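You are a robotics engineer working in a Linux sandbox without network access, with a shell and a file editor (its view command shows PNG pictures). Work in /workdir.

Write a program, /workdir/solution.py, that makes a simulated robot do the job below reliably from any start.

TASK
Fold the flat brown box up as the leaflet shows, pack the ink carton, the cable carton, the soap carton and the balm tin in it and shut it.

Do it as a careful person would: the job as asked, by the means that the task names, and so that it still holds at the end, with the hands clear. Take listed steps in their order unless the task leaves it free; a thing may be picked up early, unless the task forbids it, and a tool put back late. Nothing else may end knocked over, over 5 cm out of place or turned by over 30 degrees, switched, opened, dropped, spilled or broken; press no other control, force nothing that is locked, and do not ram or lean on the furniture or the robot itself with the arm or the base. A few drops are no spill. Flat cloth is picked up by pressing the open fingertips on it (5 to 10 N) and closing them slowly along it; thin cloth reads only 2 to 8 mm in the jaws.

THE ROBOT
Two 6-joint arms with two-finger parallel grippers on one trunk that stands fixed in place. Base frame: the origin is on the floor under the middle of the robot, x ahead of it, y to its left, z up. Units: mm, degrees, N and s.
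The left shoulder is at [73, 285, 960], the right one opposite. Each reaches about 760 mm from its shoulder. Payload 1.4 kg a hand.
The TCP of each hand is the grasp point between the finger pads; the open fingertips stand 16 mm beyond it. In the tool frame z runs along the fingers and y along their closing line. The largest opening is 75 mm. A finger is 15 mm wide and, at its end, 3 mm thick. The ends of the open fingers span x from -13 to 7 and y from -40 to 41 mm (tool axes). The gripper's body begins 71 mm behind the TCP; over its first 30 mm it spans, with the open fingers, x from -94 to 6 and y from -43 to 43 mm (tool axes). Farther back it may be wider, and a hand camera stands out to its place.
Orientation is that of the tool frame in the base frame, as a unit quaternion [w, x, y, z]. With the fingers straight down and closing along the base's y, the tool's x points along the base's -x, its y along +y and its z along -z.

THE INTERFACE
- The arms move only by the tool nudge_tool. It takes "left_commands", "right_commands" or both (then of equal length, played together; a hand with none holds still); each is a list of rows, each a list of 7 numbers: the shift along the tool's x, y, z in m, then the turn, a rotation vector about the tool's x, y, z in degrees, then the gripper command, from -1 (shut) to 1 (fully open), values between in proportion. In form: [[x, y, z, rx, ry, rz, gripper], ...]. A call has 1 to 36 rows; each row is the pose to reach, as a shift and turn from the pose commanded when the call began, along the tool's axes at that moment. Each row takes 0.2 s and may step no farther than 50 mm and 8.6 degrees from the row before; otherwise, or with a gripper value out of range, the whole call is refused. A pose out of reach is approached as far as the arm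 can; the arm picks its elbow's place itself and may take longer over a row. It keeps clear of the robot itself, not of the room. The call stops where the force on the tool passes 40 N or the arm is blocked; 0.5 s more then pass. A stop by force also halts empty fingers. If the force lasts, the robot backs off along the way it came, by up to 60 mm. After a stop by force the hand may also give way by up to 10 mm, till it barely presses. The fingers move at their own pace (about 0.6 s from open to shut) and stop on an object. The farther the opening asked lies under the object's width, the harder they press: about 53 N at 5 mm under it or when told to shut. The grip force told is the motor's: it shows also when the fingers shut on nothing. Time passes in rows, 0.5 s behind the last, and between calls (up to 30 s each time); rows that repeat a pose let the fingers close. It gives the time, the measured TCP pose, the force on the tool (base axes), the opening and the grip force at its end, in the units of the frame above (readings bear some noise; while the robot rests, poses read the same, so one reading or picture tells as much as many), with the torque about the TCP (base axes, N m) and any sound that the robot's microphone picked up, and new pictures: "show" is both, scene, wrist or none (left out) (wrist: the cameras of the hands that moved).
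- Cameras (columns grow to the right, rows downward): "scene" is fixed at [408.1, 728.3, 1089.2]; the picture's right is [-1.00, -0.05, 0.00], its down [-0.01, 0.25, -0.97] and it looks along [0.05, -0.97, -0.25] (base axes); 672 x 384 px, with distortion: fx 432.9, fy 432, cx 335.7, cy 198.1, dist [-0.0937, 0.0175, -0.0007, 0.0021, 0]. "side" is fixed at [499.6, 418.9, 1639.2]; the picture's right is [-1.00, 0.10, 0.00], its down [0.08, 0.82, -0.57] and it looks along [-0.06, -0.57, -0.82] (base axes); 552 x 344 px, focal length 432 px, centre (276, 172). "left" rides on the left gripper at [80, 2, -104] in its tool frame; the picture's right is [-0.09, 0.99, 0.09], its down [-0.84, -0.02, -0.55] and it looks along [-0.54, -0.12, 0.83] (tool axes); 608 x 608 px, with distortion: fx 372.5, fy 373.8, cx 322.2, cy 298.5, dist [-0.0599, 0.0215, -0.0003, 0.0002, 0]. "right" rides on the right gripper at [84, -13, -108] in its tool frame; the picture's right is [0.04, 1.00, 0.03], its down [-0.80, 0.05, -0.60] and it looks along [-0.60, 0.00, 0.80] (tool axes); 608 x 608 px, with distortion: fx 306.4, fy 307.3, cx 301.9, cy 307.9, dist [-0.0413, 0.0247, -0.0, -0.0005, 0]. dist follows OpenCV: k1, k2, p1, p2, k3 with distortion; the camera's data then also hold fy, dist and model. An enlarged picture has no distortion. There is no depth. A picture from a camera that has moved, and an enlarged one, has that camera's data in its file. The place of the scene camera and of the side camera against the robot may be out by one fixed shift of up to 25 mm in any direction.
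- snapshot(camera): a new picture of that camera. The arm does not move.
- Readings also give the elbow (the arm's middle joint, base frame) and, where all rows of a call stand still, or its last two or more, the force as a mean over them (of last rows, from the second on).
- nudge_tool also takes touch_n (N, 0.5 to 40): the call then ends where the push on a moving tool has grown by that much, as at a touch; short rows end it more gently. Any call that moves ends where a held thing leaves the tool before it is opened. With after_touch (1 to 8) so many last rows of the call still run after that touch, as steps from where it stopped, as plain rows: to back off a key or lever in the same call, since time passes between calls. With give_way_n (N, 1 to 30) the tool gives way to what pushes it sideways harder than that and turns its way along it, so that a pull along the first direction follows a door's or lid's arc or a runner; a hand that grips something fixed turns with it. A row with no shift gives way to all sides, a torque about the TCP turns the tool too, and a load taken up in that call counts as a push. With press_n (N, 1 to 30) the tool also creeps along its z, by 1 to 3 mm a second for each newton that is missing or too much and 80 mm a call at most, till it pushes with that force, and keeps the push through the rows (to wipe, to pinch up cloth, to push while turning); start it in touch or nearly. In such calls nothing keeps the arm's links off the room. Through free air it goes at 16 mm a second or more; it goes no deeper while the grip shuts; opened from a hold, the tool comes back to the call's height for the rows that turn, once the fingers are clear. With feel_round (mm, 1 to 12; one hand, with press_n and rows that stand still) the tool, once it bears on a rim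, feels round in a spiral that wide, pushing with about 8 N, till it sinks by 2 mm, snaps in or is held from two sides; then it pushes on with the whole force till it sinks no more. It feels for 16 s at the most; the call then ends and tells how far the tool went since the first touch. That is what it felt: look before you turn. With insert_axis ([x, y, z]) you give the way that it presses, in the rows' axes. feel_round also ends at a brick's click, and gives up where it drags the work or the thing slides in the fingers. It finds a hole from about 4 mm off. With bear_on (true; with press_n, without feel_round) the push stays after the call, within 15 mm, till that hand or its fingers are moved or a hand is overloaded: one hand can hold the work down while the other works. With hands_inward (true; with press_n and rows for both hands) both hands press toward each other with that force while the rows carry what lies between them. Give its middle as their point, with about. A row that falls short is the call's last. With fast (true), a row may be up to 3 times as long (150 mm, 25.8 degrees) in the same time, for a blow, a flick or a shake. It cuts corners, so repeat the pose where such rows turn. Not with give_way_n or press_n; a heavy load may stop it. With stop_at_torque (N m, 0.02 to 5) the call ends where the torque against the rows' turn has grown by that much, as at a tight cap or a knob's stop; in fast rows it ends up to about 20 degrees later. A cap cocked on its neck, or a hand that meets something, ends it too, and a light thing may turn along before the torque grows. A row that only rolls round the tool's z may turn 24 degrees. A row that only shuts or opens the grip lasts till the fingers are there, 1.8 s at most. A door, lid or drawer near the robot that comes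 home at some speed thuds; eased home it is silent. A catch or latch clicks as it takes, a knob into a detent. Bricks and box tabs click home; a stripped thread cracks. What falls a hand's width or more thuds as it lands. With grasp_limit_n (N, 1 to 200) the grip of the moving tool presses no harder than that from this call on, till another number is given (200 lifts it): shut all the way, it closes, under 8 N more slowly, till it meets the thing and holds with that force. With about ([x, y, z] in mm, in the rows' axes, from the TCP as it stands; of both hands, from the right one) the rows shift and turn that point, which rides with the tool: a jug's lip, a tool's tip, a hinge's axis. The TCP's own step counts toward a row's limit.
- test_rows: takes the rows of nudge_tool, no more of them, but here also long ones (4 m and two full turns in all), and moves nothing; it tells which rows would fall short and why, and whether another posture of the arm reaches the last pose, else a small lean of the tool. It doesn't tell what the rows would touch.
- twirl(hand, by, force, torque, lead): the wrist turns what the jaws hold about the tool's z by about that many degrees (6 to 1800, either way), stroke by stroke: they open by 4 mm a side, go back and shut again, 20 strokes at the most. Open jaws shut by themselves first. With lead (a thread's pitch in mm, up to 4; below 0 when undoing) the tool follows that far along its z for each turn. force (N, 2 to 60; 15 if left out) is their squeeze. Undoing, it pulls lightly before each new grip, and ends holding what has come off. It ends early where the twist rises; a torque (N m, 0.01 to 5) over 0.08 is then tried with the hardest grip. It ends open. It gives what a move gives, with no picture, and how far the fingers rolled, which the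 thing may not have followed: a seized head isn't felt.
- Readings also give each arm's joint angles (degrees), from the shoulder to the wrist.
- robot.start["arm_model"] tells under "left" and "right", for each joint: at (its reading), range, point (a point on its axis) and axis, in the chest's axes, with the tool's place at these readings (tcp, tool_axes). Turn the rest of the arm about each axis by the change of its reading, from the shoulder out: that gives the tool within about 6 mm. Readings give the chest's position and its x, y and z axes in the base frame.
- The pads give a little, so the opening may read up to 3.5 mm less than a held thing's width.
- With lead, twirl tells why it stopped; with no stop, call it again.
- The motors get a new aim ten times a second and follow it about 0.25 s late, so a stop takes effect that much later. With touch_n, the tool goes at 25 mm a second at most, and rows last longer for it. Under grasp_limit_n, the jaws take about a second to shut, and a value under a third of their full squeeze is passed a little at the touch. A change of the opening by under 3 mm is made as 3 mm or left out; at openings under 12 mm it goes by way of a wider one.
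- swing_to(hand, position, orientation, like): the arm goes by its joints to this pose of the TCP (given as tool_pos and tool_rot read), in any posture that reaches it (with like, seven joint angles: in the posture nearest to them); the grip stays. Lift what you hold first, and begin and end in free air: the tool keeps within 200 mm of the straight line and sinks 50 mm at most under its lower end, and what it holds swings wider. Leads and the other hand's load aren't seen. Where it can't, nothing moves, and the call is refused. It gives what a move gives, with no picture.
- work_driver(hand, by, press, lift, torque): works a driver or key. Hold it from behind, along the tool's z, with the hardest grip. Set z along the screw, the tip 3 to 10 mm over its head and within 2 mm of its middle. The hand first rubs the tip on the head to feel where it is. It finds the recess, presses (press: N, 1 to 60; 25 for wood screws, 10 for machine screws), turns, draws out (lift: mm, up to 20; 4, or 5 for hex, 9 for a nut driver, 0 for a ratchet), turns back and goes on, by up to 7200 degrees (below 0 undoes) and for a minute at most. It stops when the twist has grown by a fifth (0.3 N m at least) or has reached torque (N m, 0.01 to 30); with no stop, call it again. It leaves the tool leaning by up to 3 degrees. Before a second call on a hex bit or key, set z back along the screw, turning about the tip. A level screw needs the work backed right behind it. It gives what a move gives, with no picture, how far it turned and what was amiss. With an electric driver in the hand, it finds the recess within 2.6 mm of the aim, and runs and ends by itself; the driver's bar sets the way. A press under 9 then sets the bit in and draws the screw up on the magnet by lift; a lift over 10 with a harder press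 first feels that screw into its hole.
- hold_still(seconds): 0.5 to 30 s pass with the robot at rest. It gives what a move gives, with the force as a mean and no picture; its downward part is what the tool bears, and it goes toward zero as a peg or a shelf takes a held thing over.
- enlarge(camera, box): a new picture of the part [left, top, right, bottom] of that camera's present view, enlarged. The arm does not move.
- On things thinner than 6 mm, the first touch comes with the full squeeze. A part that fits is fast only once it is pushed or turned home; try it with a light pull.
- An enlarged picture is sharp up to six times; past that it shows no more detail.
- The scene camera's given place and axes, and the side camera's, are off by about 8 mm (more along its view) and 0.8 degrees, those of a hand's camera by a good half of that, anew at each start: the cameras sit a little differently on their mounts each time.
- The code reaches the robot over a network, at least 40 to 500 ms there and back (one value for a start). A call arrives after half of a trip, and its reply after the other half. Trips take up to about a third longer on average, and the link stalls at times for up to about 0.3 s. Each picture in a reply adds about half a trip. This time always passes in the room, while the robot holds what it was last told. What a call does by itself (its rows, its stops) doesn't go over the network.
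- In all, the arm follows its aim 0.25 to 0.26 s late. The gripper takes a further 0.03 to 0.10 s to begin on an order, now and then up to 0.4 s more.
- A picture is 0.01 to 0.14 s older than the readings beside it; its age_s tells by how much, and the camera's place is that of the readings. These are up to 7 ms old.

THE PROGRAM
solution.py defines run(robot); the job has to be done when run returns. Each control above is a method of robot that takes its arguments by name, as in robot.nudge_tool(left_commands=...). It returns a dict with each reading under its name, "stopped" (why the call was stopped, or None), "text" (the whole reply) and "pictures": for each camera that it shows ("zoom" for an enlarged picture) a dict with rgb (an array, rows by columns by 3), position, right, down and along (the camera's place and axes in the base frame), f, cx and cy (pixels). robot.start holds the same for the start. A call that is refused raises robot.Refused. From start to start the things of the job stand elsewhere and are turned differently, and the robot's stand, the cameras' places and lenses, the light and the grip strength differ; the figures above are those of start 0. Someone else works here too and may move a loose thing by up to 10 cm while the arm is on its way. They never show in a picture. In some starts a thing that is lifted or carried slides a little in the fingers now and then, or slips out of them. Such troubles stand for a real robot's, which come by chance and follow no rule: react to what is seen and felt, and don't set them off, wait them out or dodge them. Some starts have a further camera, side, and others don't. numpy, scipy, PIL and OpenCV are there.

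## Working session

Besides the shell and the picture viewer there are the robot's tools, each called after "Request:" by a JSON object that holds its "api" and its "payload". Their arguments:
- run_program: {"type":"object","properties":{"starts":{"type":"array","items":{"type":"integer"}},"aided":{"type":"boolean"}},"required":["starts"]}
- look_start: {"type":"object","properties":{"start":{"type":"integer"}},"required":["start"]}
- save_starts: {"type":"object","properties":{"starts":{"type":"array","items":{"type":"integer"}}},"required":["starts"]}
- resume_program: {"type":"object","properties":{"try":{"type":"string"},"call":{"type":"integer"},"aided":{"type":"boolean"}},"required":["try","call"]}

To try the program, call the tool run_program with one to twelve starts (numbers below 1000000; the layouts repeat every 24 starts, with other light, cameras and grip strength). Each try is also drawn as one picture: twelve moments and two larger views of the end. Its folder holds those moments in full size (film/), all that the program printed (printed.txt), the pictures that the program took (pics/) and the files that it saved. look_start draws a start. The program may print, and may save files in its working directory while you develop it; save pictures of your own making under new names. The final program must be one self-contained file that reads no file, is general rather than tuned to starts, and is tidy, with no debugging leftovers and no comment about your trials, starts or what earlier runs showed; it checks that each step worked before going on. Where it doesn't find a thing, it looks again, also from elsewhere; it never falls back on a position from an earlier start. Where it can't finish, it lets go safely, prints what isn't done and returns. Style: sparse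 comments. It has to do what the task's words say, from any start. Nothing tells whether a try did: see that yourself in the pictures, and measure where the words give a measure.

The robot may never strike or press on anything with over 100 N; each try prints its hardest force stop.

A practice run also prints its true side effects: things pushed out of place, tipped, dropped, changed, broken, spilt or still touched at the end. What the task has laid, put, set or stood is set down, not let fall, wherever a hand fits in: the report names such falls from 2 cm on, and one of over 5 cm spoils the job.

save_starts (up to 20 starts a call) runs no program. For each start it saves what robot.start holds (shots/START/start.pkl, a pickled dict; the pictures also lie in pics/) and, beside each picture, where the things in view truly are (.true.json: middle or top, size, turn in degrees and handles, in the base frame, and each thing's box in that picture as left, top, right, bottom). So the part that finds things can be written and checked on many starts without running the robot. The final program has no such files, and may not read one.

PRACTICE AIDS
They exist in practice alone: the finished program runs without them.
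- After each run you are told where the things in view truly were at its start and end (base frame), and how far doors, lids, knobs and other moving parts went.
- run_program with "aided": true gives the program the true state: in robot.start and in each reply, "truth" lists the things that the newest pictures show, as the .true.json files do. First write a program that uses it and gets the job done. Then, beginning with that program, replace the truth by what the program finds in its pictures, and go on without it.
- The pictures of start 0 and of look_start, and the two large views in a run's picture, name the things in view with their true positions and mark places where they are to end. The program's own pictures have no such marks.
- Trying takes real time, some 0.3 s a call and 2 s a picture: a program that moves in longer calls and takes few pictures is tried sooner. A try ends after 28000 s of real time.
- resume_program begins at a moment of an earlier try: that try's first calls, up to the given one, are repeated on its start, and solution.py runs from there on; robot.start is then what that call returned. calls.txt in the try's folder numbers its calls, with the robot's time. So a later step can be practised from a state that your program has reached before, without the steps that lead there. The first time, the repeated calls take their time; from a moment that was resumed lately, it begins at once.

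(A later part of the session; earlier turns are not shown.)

Request:
{"api": "run_program", "payload": {"starts": [73,74,75,76,77,78,80,82,83,86], "aided": true}}

```text
start 73: the program ran to its end; ended at 888 s after 371 calls; force stops 0; side effects: none; picture: runs/077_start73/film.png
truly, at the start (base frame, mm): flat brown box middle [408.0, -52.0, 742.0], turned -101.0 degrees; ink carton middle [316.0, 234.0, 749.0], turned 39.0 degrees; flat brown box inside top [410.0, -52.0, 743.0], turned -101.0 degrees; cable carton middle [437.0, 270.0, 749.0], turned 11.0 degrees; soap carton middle [528.0, -237.0, 750.0], turned 112.0 degrees; balm tin middle [626.0, -198.0, 752.0], turned -93.0 degrees; flat brown box left front ear middle [340.0, 85.0, 742.0], turned to -0.0 degrees (shut 90.0, open 0.0); flat brown box left side middle [431.0, 68.0, 742.0], turned to -0.0 degrees (shut 90.0, open 0.0); flat brown box wall top middle [290.0, -29.0, 742.0], turned to 0.0 degrees (shut 90.0, open 0.0); flat brown box front wall middle [318.0, -35.0, 742.0], turned to 0.0 degrees (shut 90.0, open 0.0); flat brown box inner wall middle [263.0, -24.0, 742.0], turned to 0.0 degrees (shut 90.0, open 0.0); flat brown box left back ear middle [521.0, 51.0, 742.0], turned to 0.0 degrees (shut 90.0, open 0.0); flat brown box back wall middle [499.0, -69.0, 742.0], turned to -0.0 degrees (shut 90.0, open 0.0); flat brown box right front ear middle [295.0, -154.0, 742.0], turned to 0.0 degrees (shut 90.0, open 0.0); flat brown box right side middle [386.0, -171.0, 742.0], turned to 0.0 degrees (shut 90.0, open 0.0); flat brown box left lid wing middle [607.0, 24.0, 742.0], turned to 0.0 degrees (shut 90.0, open 0.0)
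truly, at the end (base frame, mm): flat brown box middle [365.0, -8.0, 742.0], turned -89.0 degrees; ink carton middle [373.0, -43.0, 752.0], turned 90.0 degrees; flat brown box inside top [367.0, -8.0, 743.0], turned -89.0 degrees; cable carton middle [371.0, 34.0, 752.0], turned 91.0 degrees; soap carton middle [376.0, -46.0, 769.0], turned 90.0 degrees; balm tin middle [376.0, 29.0, 769.0], turned -108.0 degrees; flat brown box right side middle [367.0, -105.0, 767.0], turned to 89.6 degrees (shut 90.0, open 0.0); flat brown box right lid wing middle [372.0, -100.0, 771.0], turned to 90.9 degrees (shut 90.0, open 0.0); flat brown box right front ear middle [303.0, -77.0, 767.0], turned to 89.6 degrees (shut 90.0, open 0.0); flat brown box left side middle [364.0, 88.0, 767.0], turned to 89.6 degrees (shut 90.0, open 0.0); flat brown box left lid wing middle [369.0, 81.0, 771.0], turned to 98.4 degrees (shut 90.0, open 0.0); flat brown box left front ear middle [301.0, 58.0, 767.0], turned to 89.6 degrees (shut 90.0, open 0.0); hub cover middle [544.0, 310.0, 754.0], turned 148.0 degrees; flat brown box right back ear middle [430.0, -76.0, 767.0], turned to 89.4 degrees (shut 90.0, open 0.0); flat brown box wall top middle [302.0, -9.0, 792.0], turned to 88.5 degrees (shut 90.0, open 0.0); flat brown box left back ear middle [428.0, 62.0, 767.0], turned to 89.4 degrees (shut 90.0, open 0.0)
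truly, parts that move: flat brown box left front ear turns from 90 (shut) to 0 (open) degrees: -0 at the start, -69.1 to 148.6 on the way, 89.6 at the end; flat brown box left side turns from 90 (shut) to 0 (open) degrees: -0 at the start, -0 to 158.1 on the way, 89.6 at the end; flat brown box wall top turns from 90 (shut) to 0 (open) degrees: 0 at the start, 0 to 98.1 on the way, 88.5 at the end; flat brown box front wall turns from 90 (shut) to 0 (open) degrees: 0 at the start, 0 to 90.5 on the way, 89.4 at the end; flat brown box inner wall turns from 90 (shut) to 0 (open) degrees: 0 at the start, 0 to 106 on the way, 90.7 at the end; flat brown box left back ear turns from 90 (shut) to 0 (open) degrees: 0 at the start, -69.1 to 147.4 on the way, 89.4 at the end; flat brown box back wall turns from 90 (shut) to 0 (open) degrees: -0 at the start, -0.9 to 90.5 on the way, 87.6 at the end; flat brown box right front ear turns from 90 (shut) to 0 (open) degrees: 0 at the start, -72.8 to 151.4 on the way, 89.6 at the end

start 74: the program ran to its end; ended at 952 s after 363 calls; force stops 0; side effects: none; picture: runs/077_start74/film.png
truly, at the start (base frame, mm): flat brown box middle [474.0, -48.0, 746.0], turned -90.0 degrees; ink carton middle [371.0, -267.0, 753.0], turned 23.0 degrees; flat brown box inside top [476.0, -48.0, 747.0], turned -90.0 degrees; cable carton middle [565.0, 179.0, 753.0], turned 54.0 degrees; soap carton middle [465.0, 219.0, 753.0], turned -168.0 degrees; balm tin middle [464.0, -268.0, 753.0], turned -96.0 degrees; flat brown box right front ear middle [381.0, -169.0, 746.0], turned to -0.0 degrees (shut 90.0, open 0.0); flat brown box right side middle [473.0, -170.0, 746.0], turned to 0.0 degrees (shut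 90.0, open 0.0); flat brown box wall top middle [354.0, -47.0, 746.0], turned to -0.0 degrees (shut 90.0, open 0.0); flat brown box front wall middle [382.0, -47.0, 746.0], turned to -0.0 degrees (shut 90.0, open 0.0); flat brown box inner wall middle [326.0, -47.0, 746.0], turned to -0.0 degrees (shut 90.0, open 0.0); flat brown box right back ear middle [564.0, -170.0, 746.0], turned to 0.0 degrees (shut 90.0, open 0.0); flat brown box back wall middle [566.0, -49.0, 746.0], turned to -0.0 degrees (shut 90.0, open 0.0); flat brown box left front ear middle [382.0, 74.0, 746.0], turned to -0.0 degrees (shut 90.0, open 0.0); flat brown box left side middle [475.0, 74.0, 746.0], turned to 0.0 degrees (shut 90.0, open 0.0); flat brown box right lid wing middle [655.0, -160.0, 746.0], turned to 0.0 degrees (shut 90.0, open 0.0)
truly, at the end (base frame, mm): flat brown box middle [380.0, -1.0, 746.0], turned -87.0 degrees; ink carton middle [387.0, -38.0, 756.0], turned 92.0 degrees; flat brown box inside top [382.0, -1.0, 747.0], turned -87.0 degrees; cable carton middle [388.0, 43.0, 756.0], turned 93.0 degrees; soap carton middle [391.0, -35.0, 774.0], turned -87.0 degrees; balm tin middle [389.0, 37.0, 774.0], turned -98.0 degrees; flat brown box right side middle [386.0, -97.0, 771.0], turned to 89.5 degrees (shut 90.0, open 0.0); flat brown box right lid wing middle [390.0, -92.0, 775.0], turned to 90.6 degrees (shut 90.0, open 0.0); flat brown box right front ear middle [321.0, -72.0, 771.0], turned to 89.6 degrees (shut 90.0, open 0.0); flat brown box left side middle [375.0, 96.0, 771.0], turned to 89.5 degrees (shut 90.0, open 0.0); flat brown box left lid wing middle [380.0, 90.0, 775.0], turned to 94.6 degrees (shut 90.0, open 0.0); flat brown box left front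 ear middle [313.0, 63.0, 771.0], turned to 89.6 degrees (shut 90.0, open 0.0); flat brown box right back ear middle [448.0, -66.0, 771.0], turned to 89.5 degrees (shut 90.0, open 0.0); flat brown box left back ear middle [440.0, 71.0, 771.0], turned to 89.5 degrees (shut 90.0, open 0.0); flat brown box wall top middle [317.0, -4.0, 796.0], turned to 88.4 degrees (shut 90.0, open 0.0); flat brown box front wall middle [313.0, -5.0, 771.0], turned to 89.4 degrees (shut 90.0, open 0.0)
truly, parts that move: flat brown box right front ear turns from 90 (shut) to 0 (open) degrees: -0 at the start, -69.1 to 151.4 on the way, 89.6 at the end; flat brown box right side turns from 90 (shut) to 0 (open) degrees: 0 at the start, 0 to 158.1 on the way, 89.5 at the end; flat brown box wall top turns from 90 (shut) to 0 (open) degrees: -0 at the start, -0 to 98.2 on the way, 88.4 at the end; flat brown box front wall turns from 90 (shut) to 0 (open) degrees: -0 at the start, -0 to 90.5 on the way, 89.4 at the end; flat brown box inner wall turns from 90 (shut) to 0 (open) degrees: -0 at the start, -0 to 107.5 on the way, 90.7 at the end; flat brown box right back ear turns from 90 (shut) to 0 (open) degrees: 0 at the start, -69 to 151.6 on the way, 89.5 at the end; flat brown box back wall turns from 90 (shut) to 0 (open) degrees: -0 at the start, -1 to 90.5 on the way, 87.6 at the end; flat brown box left front ear turns from 90 (shut) to 0 (open) degrees: -0 at the start, -69.7 to 149 on the way, 89.6 at the end

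start 75: the program ran to its end; ended at 950 s after 399 calls; force stops 0; side effects: none; picture: runs/077_start75/film.png
truly, at the start (base frame, mm): flat brown box middle [428.0, 166.0, 740.0], turned -70.0 degrees; ink carton middle [312.0, 352.0, 747.0], turned 75.0 degrees; flat brown box inside top [429.0, 167.0, 741.0], turned -70.0 degrees; cable carton middle [536.0, 362.0, 749.0], turned -78.0 degrees; soap carton middle [400.0, -81.0, 747.0], turned -45.0 degrees; balm tin middle [511.0, -34.0, 747.0], turned -42.0 degrees; flat brown box left front ear middle [300.0, 249.0, 740.0], turned to -0.0 degrees (shut 90.0, open 0.0); flat brown box left side middle [386.0, 281.0, 740.0], turned to -0.0 degrees (shut 90.0, open 0.0); flat brown box front wall middle [342.0, 135.0, 740.0], turned to -0.0 degrees (shut 90.0, open 0.0); flat brown box wall top middle [315.0, 125.0, 740.0], turned to 0.0 degrees (shut 90.0, open 0.0); flat brown box inner wall middle [289.0, 116.0, 740.0], turned to 0.0 degrees (shut 90.0, open 0.0); flat brown box left back ear middle [472.0, 312.0, 740.0], turned to 0.0 degrees (shut 90.0, open 0.0); flat brown box back wall middle [514.0, 197.0, 740.0], turned to -0.0 degrees (shut 90.0, open 0.0); flat brown box right front ear middle [382.0, 20.0, 740.0], turned to -0.0 degrees (shut 90.0, open 0.0); flat brown box right side middle [469.0, 52.0, 740.0], turned to 0.0 degrees (shut 90.0, open 0.0); flat brown box left lid wing middle [561.0, 332.0, 740.0], turned to -0.0 degrees (shut 90.0, open 0.0)
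truly, at the end (base frame, mm): flat brown box middle [362.0, 22.0, 740.0], turned -89.0 degrees; ink carton middle [365.0, -11.0, 750.0], turned 91.0 degrees; flat brown box inside top [363.0, 22.0, 741.0], turned -89.0 degrees; cable carton middle [365.0, 62.0, 750.0], turned -89.0 degrees; soap carton middle [371.0, -13.0, 768.0], turned 88.0 degrees; balm tin middle [371.0, 62.0, 768.0], turned -14.0 degrees; flat brown box left side middle [360.0, 119.0, 765.0], turned to 89.5 degrees (shut 90.0, open 0.0); flat brown box left lid wing middle [365.0, 111.0, 770.0], turned to 99.4 degrees (shut 90.0, open 0.0); flat brown box left front ear middle [297.0, 89.0, 765.0], turned to 89.6 degrees (shut 90.0, open 0.0); flat brown box right side middle [363.0, -74.0, 765.0], turned to 89.5 degrees (shut 90.0, open 0.0); flat brown box right lid wing middle [367.0, -70.0, 770.0], turned to 90.4 degrees (shut 90.0, open 0.0); flat brown box right front ear middle [299.0, -46.0, 765.0], turned to 89.6 degrees (shut 90.0, open 0.0); flat brown box left back ear middle [424.0, 92.0, 765.0], turned to 89.5 degrees (shut 90.0, open 0.0); flat brown box wall top middle [298.0, 21.0, 790.0], turned to 88.2 degrees (shut 90.0, open 0.0); flat brown box front wall middle [295.0, 21.0, 765.0], turned to 89.4 degrees (shut 90.0, open 0.0); flat brown box inner wall middle [302.0, 21.0, 766.0], turned to 91.0 degrees (shut 90.0, open 0.0)
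truly, parts that move: flat brown box left front ear turns from 90 (shut) to 0 (open) degrees: -0 at the start, -71.2 to 152.4 on the way, 89.6 at the end; flat brown box left side turns from 90 (shut) to 0 (open) degrees: -0 at the start, -0 to 158.7 on the way, 89.5 at the end; flat brown box front wall turns from 90 (shut) to 0 (open) degrees: -0 at the start, -0 to 90.6 on the way, 89.4 at the end; flat brown box wall top turns from 90 (shut) to 0 (open) degrees: 0 at the start, 0 to 98.3 on the way, 88.2 at the end; flat brown box inner wall turns from 90 (shut) to 0 (open) degrees: 0 at the start, 0 to 109.6 on the way, 91 at the end; flat brown box left back ear turns from 90 (shut) to 0 (open) degrees: 0 at the start, -71.2 to 147.7 on the way, 89.5 at the end; flat brown box back wall turns from 90 (shut) to 0 (open) degrees: -0 at the start, -0.9 to 90.5 on the way, 88.1 at the end; flat brown box right front ear turns from 90 (shut) to 0 (open) degrees: -0 at the start, -70.8 to 151.8 on the way, 89.6 at the end

start 76: the program ran to its end; ended at 1016 s after 387 calls; force stops 0; side effects: none; picture: runs/077_start76/film.png
truly, at the start (base frame, mm): flat brown box middle [400.0, -104.0, 739.0], turned -119.0 degrees; ink carton middle [253.0, 73.0, 746.0], turned -98.0 degrees; flat brown box inside top [401.0, -105.0, 740.0], turned -119.0 degrees; cable carton middle [379.0, 120.0, 746.0], turned -172.0 degrees; soap carton middle [372.0, -306.0, 746.0], turned -115.0 degrees; balm tin middle [516.0, -313.0, 749.0], turned 123.0 degrees; flat brown box right back ear middle [421.0, -254.0, 739.0], turned to 0.0 degrees (shut 90.0, open 0.0); flat brown box right side middle [341.0, -210.0, 739.0], turned to -0.0 degrees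 (shut 90.0, open 0.0); flat brown box inner wall middle [270.0, -32.0, 739.0], turned to 0.0 degrees (shut 90.0, open 0.0); flat brown box wall top middle [295.0, -46.0, 739.0], turned to 0.0 degrees (shut 90.0, open 0.0); flat brown box left front ear middle [377.0, 47.0, 739.0], turned to -0.0 degrees (shut 90.0, open 0.0); flat brown box front wall middle [319.0, -59.0, 739.0], turned to 0.0 degrees (shut 90.0, open 0.0); flat brown box right lid wing middle [505.0, -288.0, 739.0], turned to -0.0 degrees (shut 90.0, open 0.0); flat brown box right front ear middle [260.0, -166.0, 739.0], turned to -0.0 degrees (shut 90.0, open 0.0); flat brown box back wall middle [480.0, -148.0, 739.0], turned to 0.0 degrees (shut 90.0, open 0.0); flat brown box lid middle [556.0, -190.0, 739.0], turned to -0.0 degrees (shut 90.0, open 0.0)
truly, at the end (base frame, mm): flat brown box middle [360.0, -3.0, 739.0], turned -89.0 degrees; ink carton middle [368.0, -37.0, 749.0], turned -88.0 degrees; flat brown box inside top [361.0, -3.0, 740.0], turned -89.0 degrees; cable carton middle [366.0, 39.0, 749.0], turned -89.0 degrees; soap carton middle [370.0, -43.0, 767.0], turned -90.0 degrees; balm tin middle [369.0, 33.0, 767.0], turned 97.0 degrees; flat brown box right side middle [362.0, -100.0, 764.0], turned to 89.9 degrees (shut 90.0, open 0.0); flat brown box right lid wing middle [367.0, -95.0, 768.0], turned to 89.9 degrees (shut 90.0, open 0.0); flat brown box left side middle [357.0, 93.0, 764.0], turned to 89.9 degrees (shut 90.0, open 0.0); flat brown box right front ear middle [298.0, -72.0, 764.0], turned to 89.6 degrees (shut 90.0, open 0.0); flat brown box left lid wing middle [362.0, 86.0, 768.0], turned to 98.5 degrees (shut 90.0, open 0.0); flat brown box left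 front ear middle [295.0, 62.0, 764.0], turned to 89.6 degrees (shut 90.0, open 0.0); flat brown box right back ear middle [425.0, -70.0, 764.0], turned to 89.4 degrees (shut 90.0, open 0.0); flat brown box left back ear middle [422.0, 67.0, 764.0], turned to 89.4 degrees (shut 90.0, open 0.0); flat brown box wall top middle [296.0, -5.0, 789.0], turned to 90.0 degrees (shut 90.0, open 0.0); flat brown box front wall middle [293.0, -5.0, 764.0], turned to 89.4 degrees (shut 90.0, open 0.0)
truly, parts that move: flat brown box right back ear turns from 90 (shut) to 0 (open) degrees: 0 at the start, -74.1 to 150.1 on the way, 89.4 at the end; flat brown box right side turns from 90 (shut) to 0 (open) degrees: -0 at the start, -0 to 159.7 on the way, 89.9 at the end; flat brown box inner wall turns from 90 (shut) to 0 (open) degrees: 0 at the start, 0 to 109.9 on the way, 89.2 at the end; flat brown box wall top turns from 90 (shut) to 0 (open) degrees: 0 at the start, 0 to 98.2 on the way, 90 at the end; flat brown box left front ear turns from 90 (shut) to 0 (open) degrees: -0 at the start, -72.4 to 151 on the way, 89.6 at the end; flat brown box front wall turns from 90 (shut) to 0 (open) degrees: 0 at the start, 0 to 90.5 on the way, 89.4 at the end; flat brown box right lid wing turns from 90 (shut) to 0 (open) degrees: -0 at the start, -0 to 172 on the way, 89.9 at the end; flat brown box right front ear turns from 90 (shut) to 0 (open) degrees: -0 at the start, -74.1 to 151.7 on the way, 89.6 at the end

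start 77: the program ran to its end; ended at 946 s after 380 calls; force stops 0; side effects: none; picture: runs/077_start77/film.png
truly, at the start (base frame, mm): flat brown box middle [379.0, -51.0, 746.0], turned -128.0 degrees; ink carton middle [263.0, 143.0, 753.0], turned 43.0 degrees; flat brown box inside top [381.0, -52.0, 747.0], turned -128.0 degrees; cable carton middle [367.0, 119.0, 756.0], turned 63.0 degrees; soap carton middle [306.0, -299.0, 753.0], turned -161.0 degrees; balm tin middle [418.0, -337.0, 753.0], turned -82.0 degrees; flat brown box right back ear middle [378.0, -203.0, 746.0], turned to 0.0 degrees (shut 90.0, open 0.0); flat brown box right side middle [305.0, -147.0, 746.0], turned to 0.0 degrees (shut 90.0, open 0.0); flat brown box right lid wing middle [455.0, -249.0, 746.0], turned to 0.0 degrees (shut 90.0, open 0.0); flat brown box right front ear middle [232.0, -91.0, 746.0], turned to -0.0 degrees (shut 90.0, open 0.0); flat brown box back wall middle [452.0, -107.0, 746.0], turned to -0.0 degrees (shut 90.0, open 0.0); flat brown box lid middle [521.0, -159.0, 746.0], turned to -0.0 degrees (shut 90.0, open 0.0); flat brown box front wall middle [307.0, 5.0, 746.0], turned to -0.0 degrees (shut 90.0, open 0.0); flat brown box wall top middle [284.0, 23.0, 746.0], turned to -0.0 degrees (shut 90.0, open 0.0); flat brown box lid flap middle [586.0, -210.0, 746.0], turned to 0.0 degrees (shut 90.0, open 0.0); flat brown box inner wall middle [262.0, 40.0, 746.0], turned to -0.0 degrees (shut 90.0, open 0.0)
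truly, at the end (base frame, mm): flat brown box middle [374.0, 1.0, 746.0], turned -88.0 degrees; flat brown box inside top [376.0, 1.0, 747.0], turned -88.0 degrees; cable carton middle [385.0, 43.0, 756.0], turned 92.0 degrees; soap carton middle [384.0, -37.0, 774.0], turned -89.0 degrees; balm tin middle [387.0, 39.0, 774.0], turned -74.0 degrees; flat brown box right side middle [377.0, -95.0, 771.0], turned to 89.7 degrees (shut 90.0, open 0.0); flat brown box left side middle [372.0, 98.0, 771.0], turned to 89.7 degrees (shut 90.0, open 0.0); flat brown box right lid wing middle [381.0, -90.0, 776.0], turned to 90.5 degrees (shut 90.0, open 0.0); flat brown box left lid wing middle [376.0, 91.0, 776.0], turned to 98.1 degrees (shut 90.0, open 0.0); flat brown box right front ear middle [313.0, -68.0, 771.0], turned to 89.6 degrees (shut 90.0, open 0.0); flat brown box left front ear middle [309.0, 67.0, 771.0], turned to 89.6 degrees (shut 90.0, open 0.0); flat brown box right back ear middle [440.0, -66.0, 771.0], turned to 89.4 degrees (shut 90.0, open 0.0); flat brown box left back ear middle [436.0, 71.0, 771.0], turned to 89.4 degrees (shut 90.0, open 0.0); flat brown box wall top middle [311.0, 0.0, 796.0], turned to 91.2 degrees (shut 90.0, open 0.0); hub cover middle [588.0, 264.0, 757.0], turned 77.0 degrees; flat brown box front wall middle [307.0, -1.0, 771.0], turned to 89.4 degrees (shut 90.0, open 0.0)
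truly, parts that move: flat brown box right back ear turns from 90 (shut) to 0 (open) degrees: 0 at the start, -71.5 to 145.5 on the way, 89.4 at the end; flat brown box right side turns from 90 (shut) to 0 (open) degrees: 0 at the start, 0 to 158.9 on the way, 89.7 at the end; flat brown box right lid wing turns from 90 (shut) to 0 (open) degrees: 0 at the start, 0 to 172 on the way, 90.5 at the end; flat brown box right front ear turns from 90 (shut) to 0 (open) degrees: -0 at the start, -71.6 to 150.7 on the way, 89.6 at the end; flat brown box back wall turns from 90 (shut) to 0 (open) degrees: -0 at the start, -0.9 to 90.5 on the way, 87.6 at the end; flat brown box lid turns from 90 (shut) to 0 (open) degrees: -0 at the start, -0.1 to 93.8 on the way, 93.8 at the end; flat brown box front wall turns from 90 (shut) to 0 (open) degrees: -0 at the start, -0 to 90.5 on the way, 89.4 at the end; flat brown box wall top turns from 90 (shut) to 0 (open) degrees: -0 at the start, -0 to 97.8 on the way, 91.2 at the end

start 78: the program ran to its end; ended at 941 s after 387 calls; force stops 0; side effects: none; picture: runs/077_start78/film.png
truly, at the start (base frame, mm): flat brown box middle [452.0, 73.0, 733.0], turned -99.0 degrees; ink carton middle [366.0, 351.0, 740.0], turned -75.0 degrees; flat brown box inside top [454.0, 73.0, 734.0], turned -99.0 degrees; cable carton middle [500.0, 330.0, 740.0], turned -91.0 degrees; soap carton middle [640.0, -132.0, 740.0], turned -160.0 degrees; balm tin middle [346.0, -127.0, 740.0], turned -175.0 degrees; flat brown box left front ear middle [380.0, 208.0, 733.0], turned to -0.0 degrees (shut 90.0, open 0.0); flat brown box right front ear middle [342.0, -32.0, 733.0], turned to -0.0 degrees (shut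 90.0, open 0.0); flat brown box wall top middle [334.0, 92.0, 733.0], turned to -0.0 degrees (shut 90.0, open 0.0); flat brown box inner wall middle [306.0, 97.0, 733.0], turned to -0.0 degrees (shut 90.0, open 0.0); flat brown box front wall middle [362.0, 88.0, 733.0], turned to -0.0 degrees (shut 90.0, open 0.0); flat brown box right side middle [433.0, -47.0, 733.0], turned to 0.0 degrees (shut 90.0, open 0.0); flat brown box left side middle [472.0, 193.0, 733.0], turned to 0.0 degrees (shut 90.0, open 0.0); flat brown box right back ear middle [523.0, -61.0, 733.0], turned to 0.0 degrees (shut 90.0, open 0.0); flat brown box left back ear middle [562.0, 179.0, 733.0], turned to 0.0 degrees (shut 90.0, open 0.0); flat brown box back wall middle [543.0, 58.0, 733.0], turned to -0.0 degrees (shut 90.0, open 0.0)
truly, at the end (base frame, mm): flat brown box middle [379.0, 18.0, 733.0], turned -89.0 degrees; ink carton middle [384.0, 58.0, 743.0], turned -91.0 degrees; flat brown box inside top [380.0, 18.0, 734.0], turned -89.0 degrees; cable carton middle [388.0, -17.0, 743.0], turned -89.0 degrees; soap carton middle [387.0, 59.0, 762.0], turned -90.0 degrees; balm tin middle [390.0, -19.0, 761.0], turned 133.0 degrees; flat brown box left side middle [378.0, 114.0, 758.0], turned to 89.5 degrees (shut 90.0, open 0.0); flat brown box left lid wing middle [382.0, 107.0, 762.0], turned to 98.7 degrees (shut 90.0, open 0.0); flat brown box left front ear middle [314.0, 84.0, 758.0], turned to 89.6 degrees (shut 90.0, open 0.0); hub cover middle [512.0, 441.0, 744.0], turned 106.0 degrees; flat brown box right side middle [380.0, -79.0, 758.0], turned to 89.5 degrees (shut 90.0, open 0.0); flat brown box right lid wing middle [384.0, -74.0, 762.0], turned to 91.6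 degrees (shut 90.0, open 0.0); flat brown box right front ear middle [316.0, -51.0, 758.0], turned to 89.6 degrees (shut 90.0, open 0.0); flat brown box left back ear middle [441.0, 87.0, 758.0], turned to 89.5 degrees (shut 90.0, open 0.0); flat brown box wall top middle [315.0, 17.0, 783.0], turned to 88.9 degrees (shut 90.0, open 0.0); flat brown box front wall middle [312.0, 17.0, 758.0], turned to 89.4 degrees (shut 90.0, open 0.0)
truly, parts that move: flat brown box left front ear turns from 90 (shut) to 0 (open) degrees: -0 at the start, -69.1 to 147.8 on the way, 89.6 at the end; flat brown box right front ear turns from 90 (shut) to 0 (open) degrees: -0 at the start, -72.3 to 148.2 on the way, 89.6 at the end; flat brown box wall top turns from 90 (shut) to 0 (open) degrees: -0 at the start, -0 to 98.2 on the way, 88.9 at the end; flat brown box inner wall turns from 90 (shut) to 0 (open) degrees: -0 at the start, -0 to 108.7 on the way, 90.3 at the end; flat brown box front wall turns from 90 (shut) to 0 (open) degrees: -0 at the start, -0 to 90.6 on the way, 89.4 at the end; flat brown box right side turns from 90 (shut) to 0 (open) degrees: 0 at the start, 0 to 159.1 on the way, 89.5 at the end; flat brown box left side turns from 90 (shut) to 0 (open) degrees: 0 at the start, 0 to 158.1 on the way, 89.5 at the end; flat brown box right back ear turns from 90 (shut) to 0 (open) degrees: 0 at the start, -72.3 to 150.6 on the way, 89.5 at the end

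start 80: the program ran to its end; ended at 917 s after 393 calls; force stops 0; side effects: none; picture: runs/077_start80/film.png
truly, at the start (base frame, mm): flat brown box middle [296.0, -70.0, 738.0], turned -101.0 degrees; ink carton middle [489.0, -312.0, 745.0], turned -154.0 degrees; flat brown box inside top [297.0, -71.0, 739.0], turned -101.0 degrees; cable carton middle [318.0, 167.0, 745.0], turned -77.0 degrees; soap carton middle [297.0, -298.0, 745.0], turned -115.0 degrees; balm tin middle [441.0, 138.0, 746.0], turned 108.0 degrees; flat brown box left side middle [319.0, 49.0, 738.0], turned to -0.0 degrees (shut 90.0, open 0.0); flat brown box left front ear middle [228.0, 67.0, 738.0], turned to -0.0 degrees (shut 90.0, open 0.0); flat brown box left back ear middle [408.0, 31.0, 738.0], turned to -0.0 degrees (shut 90.0, open 0.0); flat brown box right back ear middle [362.0, -207.0, 738.0], turned to -0.0 degrees (shut 90.0, open 0.0); flat brown box right side middle [272.0, -190.0, 738.0], turned to -0.0 degrees (shut 90.0, open 0.0); flat brown box front wall middle [205.0, -53.0, 738.0], turned to -0.1 degrees (shut 90.0, open 0.0); flat brown box back wall middle [386.0, -88.0, 738.0], turned to -0.1 degrees (shut 90.0, open 0.0); flat brown box left lid wing middle [494.0, 4.0, 738.0], turned to 0.0 degrees (shut 90.0, open 0.0); flat brown box wall top middle [178.0, -47.0, 738.0], turned to 0.0 degrees (shut 90.0, open 0.0); flat brown box right lid wing middle [452.0, -214.0, 738.0], turned to 0.0 degrees (shut 90.0, open 0.0)
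truly, at the end (base frame, mm): flat brown box middle [375.0, -3.0, 738.0], turned -86.0 degrees; ink carton middle [382.0, -43.0, 748.0], turned -85.0 degrees; flat brown box inside top [376.0, -3.0, 739.0], turned -86.0 degrees; cable carton middle [386.0, 37.0, 748.0], turned -86.0 degrees; soap carton middle [388.0, -42.0, 765.0], turned -86.0 degrees; balm tin middle [384.0, 36.0, 766.0], turned 133.0 degrees; flat brown box right side middle [382.0, -100.0, 763.0], turned to 89.4 degrees (shut 90.0, open 0.0); flat brown box right lid wing middle [385.0, -95.0, 768.0], turned to 90.5 degrees (shut 90.0, open 0.0); flat brown box left side middle [367.0, 93.0, 763.0], turned to 89.4 degrees (shut 90.0, open 0.0); flat brown box right front ear middle [316.0, -75.0, 763.0], turned to 89.6 degrees (shut 90.0, open 0.0); flat brown box left lid wing middle [372.0, 86.0, 768.0], turned to 99.3 degrees (shut 90.0, open 0.0); flat brown box left front ear middle [306.0, 59.0, 763.0], turned to 89.6 degrees (shut 90.0, open 0.0); flat brown box left back ear middle [433.0, 70.0, 763.0], turned to 89.4 degrees (shut 90.0, open 0.0); flat brown box right back ear middle [443.0, -67.0, 763.0], turned to 89.4 degrees (shut 90.0, open 0.0); flat brown box wall top middle [311.0, -8.0, 788.0], turned to 87.9 degrees (shut 90.0, open 0.0); hub cover middle [579.0, 275.0, 748.0], turned 51.0 degrees
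truly, parts that move: flat brown box left side turns from 90 (shut) to 0 (open) degrees: -0 at the start, -0 to 158.8 on the way, 89.4 at the end; flat brown box left front ear turns from 90 (shut) to 0 (open) degrees: -0 at the start, -71.2 to 153.8 on the way, 89.6 at the end; flat brown box left back ear turns from 90 (shut) to 0 (open) degrees: -0 at the start, -71.2 to 144.9 on the way, 89.4 at the end; flat brown box right back ear turns from 90 (shut) to 0 (open) degrees: -0 at the start, -70.9 to 151.1 on the way, 89.4 at the end; flat brown box right side turns from 90 (shut) to 0 (open) degrees: -0 at the start, -0 to 158.7 on the way, 89.4 at the end; flat brown box front wall turns from 90 (shut) to 0 (open) degrees: -0.1 at the start, -0.1 to 90.5 on the way, 89.4 at the end; flat brown box back wall turns from 90 (shut) to 0 (open) degrees: -0.1 at the start, -0.9 to 90.5 on the way, 87.8 at the end; flat brown box left lid wing turns from 90 (shut) to 0 (open) degrees: 0 at the start, 0 to 165.5 on the way, 99.3 at the end

start 82: the program ran to its end; ended at 980 s after 410 calls; force stops 0; side effects: none; picture: runs/077_start82/film.png
truly, at the start (base frame, mm): flat brown box middle [459.0, 74.0, 741.0], turned -117.0 degrees; ink carton middle [656.0, 254.0, 749.0], turned -121.0 degrees; flat brown box inside top [460.0, 74.0, 743.0], turned -117.0 degrees; cable carton middle [348.0, 398.0, 748.0], turned 151.0 degrees; soap carton middle [620.0, -167.0, 751.0], turned 19.0 degrees; balm tin middle [339.0, -127.0, 749.0], turned 2.0 degrees; flat brown box inner wall middle [327.0, 141.0, 741.0], turned to 0.0 degrees (shut 90.0, open 0.0); flat brown box wall top middle [352.0, 129.0, 741.0], turned to 0.0 degrees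 (shut 90.0, open 0.0); flat brown box front wall middle [377.0, 116.0, 741.0], turned to 0.0 degrees (shut 90.0, open 0.0); flat brown box left front ear middle [431.0, 225.0, 741.0], turned to 0.0 degrees (shut 90.0, open 0.0); flat brown box left side middle [514.0, 183.0, 741.0], turned to -0.0 degrees (shut 90.0, open 0.0); flat brown box right front ear middle [321.0, 8.0, 741.0], turned to -0.0 degrees (shut 90.0, open 0.0); flat brown box right side middle [404.0, -34.0, 741.0], turned to -0.0 degrees (shut 90.0, open 0.0); flat brown box back wall middle [541.0, 33.0, 741.0], turned to 0.0 degrees (shut 90.0, open 0.0); flat brown box left back ear middle [595.0, 141.0, 741.0], turned to 0.0 degrees (shut 90.0, open 0.0); flat brown box right back ear middle [485.0, -75.0, 741.0], turned to 0.0 degrees (shut 90.0, open 0.0)
truly, at the end (base frame, mm): flat brown box middle [363.0, 26.0, 741.0], turned -88.0 degrees; ink carton middle [372.0, -8.0, 752.0], turned -89.0 degrees; cable carton middle [369.0, 66.0, 751.0], turned 91.0 degrees; soap carton middle [375.0, -12.0, 771.0], turned 91.0 degrees; balm tin middle [375.0, 66.0, 769.0], turned 58.0 degrees; flat brown box left side middle [360.0, 122.0, 767.0], turned to 89.4 degrees (shut 90.0, open 0.0); flat brown box left lid wing middle [363.0, 115.0, 771.0], turned to 98.8 degrees (shut 90.0, open 0.0); flat brown box left front ear middle [298.0, 91.0, 767.0], turned to 89.6 degrees (shut 90.0, open 0.0); flat brown box right side middle [366.0, -71.0, 767.0], turned to 89.4 degrees (shut 90.0, open 0.0); flat brown box right lid wing middle [369.0, -66.0, 771.0], turned to 91.7 degrees (shut 90.0, open 0.0); flat brown box left back ear middle [424.0, 96.0, 767.0], turned to 89.5 degrees (shut 90.0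, open 0.0); flat brown box wall top middle [300.0, 24.0, 791.0], turned to 89.3 degrees (shut 90.0, open 0.0); flat brown box front wall middle [296.0, 23.0, 767.0], turned to 89.4 degrees (shut 90.0, open 0.0); flat brown box inner wall middle [304.0, 24.0, 767.0], turned to 89.9 degrees (shut 90.0, open 0.0); flat brown box lid flap middle [307.0, 24.0, 767.0], turned to 87.8 degrees (shut 90.0, open 0.0); flat brown box lid middle [369.0, 26.0, 790.0], turned to 92.3 degrees (shut 90.0, open 0.0)
truly, parts that move: flat brown box inner wall turns from 90 (shut) to 0 (open) degrees: 0 at the start, 0 to 105.2 on the way, 89.9 at the end; flat brown box wall top turns from 90 (shut) to 0 (open) degrees: 0 at the start, 0 to 97.9 on the way, 89.3 at the end; flat brown box front wall turns from 90 (shut) to 0 (open) degrees: 0 at the start, 0 to 90.5 on the way, 89.4 at the end; flat brown box left front ear turns from 90 (shut) to 0 (open) degrees: 0 at the start, -70 to 150.2 on the way, 89.6 at the end; flat brown box left side turns from 90 (shut) to 0 (open) degrees: -0 at the start, -0 to 158.4 on the way, 89.4 at the end; flat brown box right front ear turns from 90 (shut) to 0 (open) degrees: -0 at the start, -69.2 to 146.4 on the way, 89.6 at the end; flat brown box right side turns from 90 (shut) to 0 (open) degrees: -0 at the start, -0 to 158.1 on the way, 89.4 at the end; flat brown box back wall turns from 90 (shut) to 0 (open) degrees: 0 at the start, -1 to 90.5 on the way, 89.2 at the end

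start 83: the program ran to its end; ended at 953 s after 373 calls; force stops 0; side effects: none; picture: runs/077_start83/film.png
truly, at the start (base frame, mm): flat brown box middle [447.0, -52.0, 746.0], turned -109.0 degrees; ink carton middle [650.0, 166.0, 753.0], turned -5.0 degrees; flat brown box inside top [449.0, -52.0, 747.0], turned -109.0 degrees; cable carton middle [443.0, -250.0, 753.0], turned 72.0 degrees; soap carton middle [575.0, -287.0, 753.0], turned 77.0 degrees; balm tin middle [412.0, 201.0, 754.0], turned -92.0 degrees; flat brown box left front ear middle [401.0, 94.0, 746.0], turned to -0.0 degrees (shut 90.0, open 0.0); flat brown box right front ear middle [320.0, -136.0, 746.0], turned to -0.0 degrees (shut 90.0, open 0.0); flat brown box right side middle [407.0, -167.0, 746.0], turned to -0.0 degrees (shut 90.0, open 0.0); hub cover middle [634.0, 321.0, 757.0], turned 50.0 degrees; flat brown box right back ear middle [493.0, -197.0, 746.0], turned to -0.0 degrees (shut 90.0, open 0.0)
truly, at the end (base frame, mm): flat brown box middle [373.0, -3.0, 746.0], turned -88.0 degrees; ink carton middle [380.0, 38.0, 756.0], turned 92.0 degrees; flat brown box inside top [375.0, -2.0, 747.0], turned -88.0 degrees; cable carton middle [382.0, -42.0, 756.0], turned 91.0 degrees; soap carton middle [383.0, 35.0, 773.0], turned 91.0 degrees; balm tin middle [387.0, -37.0, 775.0], turned -75.0 degrees; flat brown box right side middle [376.0, -99.0, 771.0], turned to 89.4 degrees (shut 90.0, open 0.0); flat brown box right lid wing middle [380.0, -94.0, 776.0], turned to 90.3 degrees (shut 90.0, open 0.0); flat brown box left side middle [370.0, 94.0, 771.0], turned to 89.4 degrees (shut 90.0, open 0.0); flat brown box right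 front ear middle [312.0, -72.0, 771.0], turned to 89.6 degrees (shut 90.0, open 0.0); flat brown box left lid wing middle [375.0, 88.0, 776.0], turned to 95.8 degrees (shut 90.0, open 0.0); flat brown box left front ear middle [308.0, 63.0, 771.0], turned to 89.6 degrees (shut 90.0, open 0.0); flat brown box right back ear middle [439.0, -69.0, 771.0], turned to 89.4 degrees (shut 90.0, open 0.0); flat brown box left back ear middle [435.0, 68.0, 771.0], turned to 89.4 degrees (shut 90.0, open 0.0); flat brown box wall top middle [310.0, -4.0, 796.0], turned to 88.7 degrees (shut 90.0, open 0.0); flat brown box front wall middle [306.0, -4.0, 771.0], turned to 89.4 degrees (shut 90.0, open 0.0)
truly, parts that move: flat brown box left front ear turns from 90 (shut) to 0 (open) degrees: -0 at the start, -69.5 to 148.1 on the way, 89.6 at the end; flat brown box right front ear turns from 90 (shut) to 0 (open) degrees: -0 at the start, -68.7 to 146.9 on the way, 89.6 at the end; flat brown box right side turns from 90 (shut) to 0 (open) degrees: -0 at the start, -0 to 158 on the way, 89.4 at the end; flat brown box right back ear turns from 90 (shut) to 0 (open) degrees: -0 at the start, -68.7 to 149.1 on the way, 89.4 at the end; flat brown box right lid wing turns from 90 (shut) to 0 (open) degrees: 0 at the start, 0 to 172 on the way, 90.3 at the end; flat brown box left side turns from 90 (shut) to 0 (open) degrees: -0 at the start, -0 to 158.2 on the way, 89.4 at the end; flat brown box back wall turns from 90 (shut) to 0 (open) degrees: -0.1 at the start, -1 to 90.5 on the way, 87.5 at the end; flat brown box front wall turns from 90 (shut) to 0 (open) degrees: -0.1 at the start, -0.1 to 90.6 on the way, 89.4 at the end

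start 86: the program ran to its end; ended at 998 s after 393 calls; force stops 0; side effects: none; picture: runs/077_start86/film.png
truly, at the start (base frame, mm): flat brown box middle [374.0, 135.0, 735.0], turned -90.0 degrees; ink carton middle [638.0, 364.0, 742.0], turned -4.0 degrees; flat brown box inside top [376.0, 135.0, 737.0], turned -90.0 degrees; cable carton middle [405.0, 354.0, 742.0], turned 104.0 degrees; soap carton middle [527.0, -69.0, 744.0], turned -110.0 degrees; balm tin middle [405.0, -89.0, 743.0], turned -1.0 degrees; flat brown box left side middle [374.0, 256.0, 735.0], turned to 0.0 degrees (shut 90.0, open 0.0); flat brown box left front ear middle [282.0, 256.0, 735.0], turned to -0.0 degrees (shut 90.0, open 0.0); flat brown box left back ear middle [466.0, 256.0, 735.0], turned to 0.0 degrees (shut 90.0, open 0.0); flat brown box front wall middle [283.0, 135.0, 735.0], turned to -0.0 degrees (shut 90.0, open 0.0); flat brown box back wall middle [466.0, 135.0, 735.0], turned to -0.0 degrees (shut 90.0, open 0.0); flat brown box wall top middle [254.0, 135.0, 735.0], turned to -0.0 degrees (shut 90.0, open 0.0); flat brown box inner wall middle [226.0, 135.0, 735.0], turned to -0.0 degrees (shut 90.0, open 0.0); flat brown box left lid wing middle [556.0, 245.0, 735.0], turned to 0.0 degrees (shut 90.0, open 0.0); flat brown box lid middle [553.0, 134.0, 735.0], turned to -0.0 degrees (shut 90.0, open 0.0); flat brown box right side middle [374.0, 13.0, 735.0], turned to 0.0 degrees (shut 90.0, open 0.0)
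truly, at the end (base frame, mm): flat brown box middle [381.0, 25.0, 735.0], turned -87.0 degrees; ink carton middle [384.0, 60.0, 745.0], turned -87.0 degrees; flat brown box inside top [382.0, 25.0, 737.0], turned -87.0 degrees; cable carton middle [389.0, -10.0, 745.0], turned 93.0 degrees; soap carton middle [386.0, 65.0, 763.0], turned -87.0 degrees; balm tin middle [391.0, -11.0, 762.0], turned 24.0 degrees; flat brown box left side middle [376.0, 121.0, 761.0], turned to 89.5 degrees (shut 90.0, open 0.0); flat brown box left lid wing middle [380.0, 114.0, 765.0], turned to 97.9 degrees (shut 90.0, open 0.0); flat brown box left front ear middle [314.0, 89.0, 761.0], turned to 89.6 degrees (shut 90.0, open 0.0); hub cover middle [503.0, 448.0, 746.0], turned 146.0 degrees; flat brown box right side middle [385.0, -72.0, 761.0], turned to 89.5 degrees (shut 90.0, open 0.0); flat brown box left back ear middle [441.0, 97.0, 761.0], turned to 89.5 degrees (shut 90.0, open 0.0); flat brown box right lid wing middle [389.0, -67.0, 765.0], turned to 90.4 degrees (shut 90.0, open 0.0); flat brown box right front ear middle [321.0, -46.0, 761.0], turned to 89.6 degrees (shut 90.0, open 0.0); flat brown box wall top middle [317.0, 22.0, 786.0], turned to 89.6 degrees (shut 90.0, open 0.0); flat brown box lid middle [387.0, 25.0, 783.0], turned to 93.3 degrees (shut 90.0, open 0.0)
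truly, parts that move: flat brown box left side turns from 90 (shut) to 0 (open) degrees: 0 at the start, 0 to 158.1 on the way, 89.5 at the end; flat brown box left front ear turns from 90 (shut) to 0 (open) degrees: -0 at the start, -69.1 to 149.2 on the way, 89.6 at the end; flat brown box left back ear turns from 90 (shut) to 0 (open) degrees: 0 at the start, -69 to 141.8 on the way, 89.5 at the end; flat brown box front wall turns from 90 (shut) to 0 (open) degrees: -0 at the start, -0 to 90.5 on the way, 89.4 at the end; flat brown box back wall turns from 90 (shut) to 0 (open) degrees: -0 at the start, -0.9 to 90.5 on the way, 88.7 at the end; flat brown box wall top turns from 90 (shut) to 0 (open) degrees: -0 at the start, -0 to 98.2 on the way, 89.6 at the end; flat brown box inner wall turns from 90 (shut) to 0 (open) degrees: -0 at the start, -0 to 109 on the way, 89.5 at the end; flat brown box left lid wing turns from 90 (shut) to 0 (open) degrees: 0 at the start, 0 to 164.7 on the way, 97.9 at the end
```

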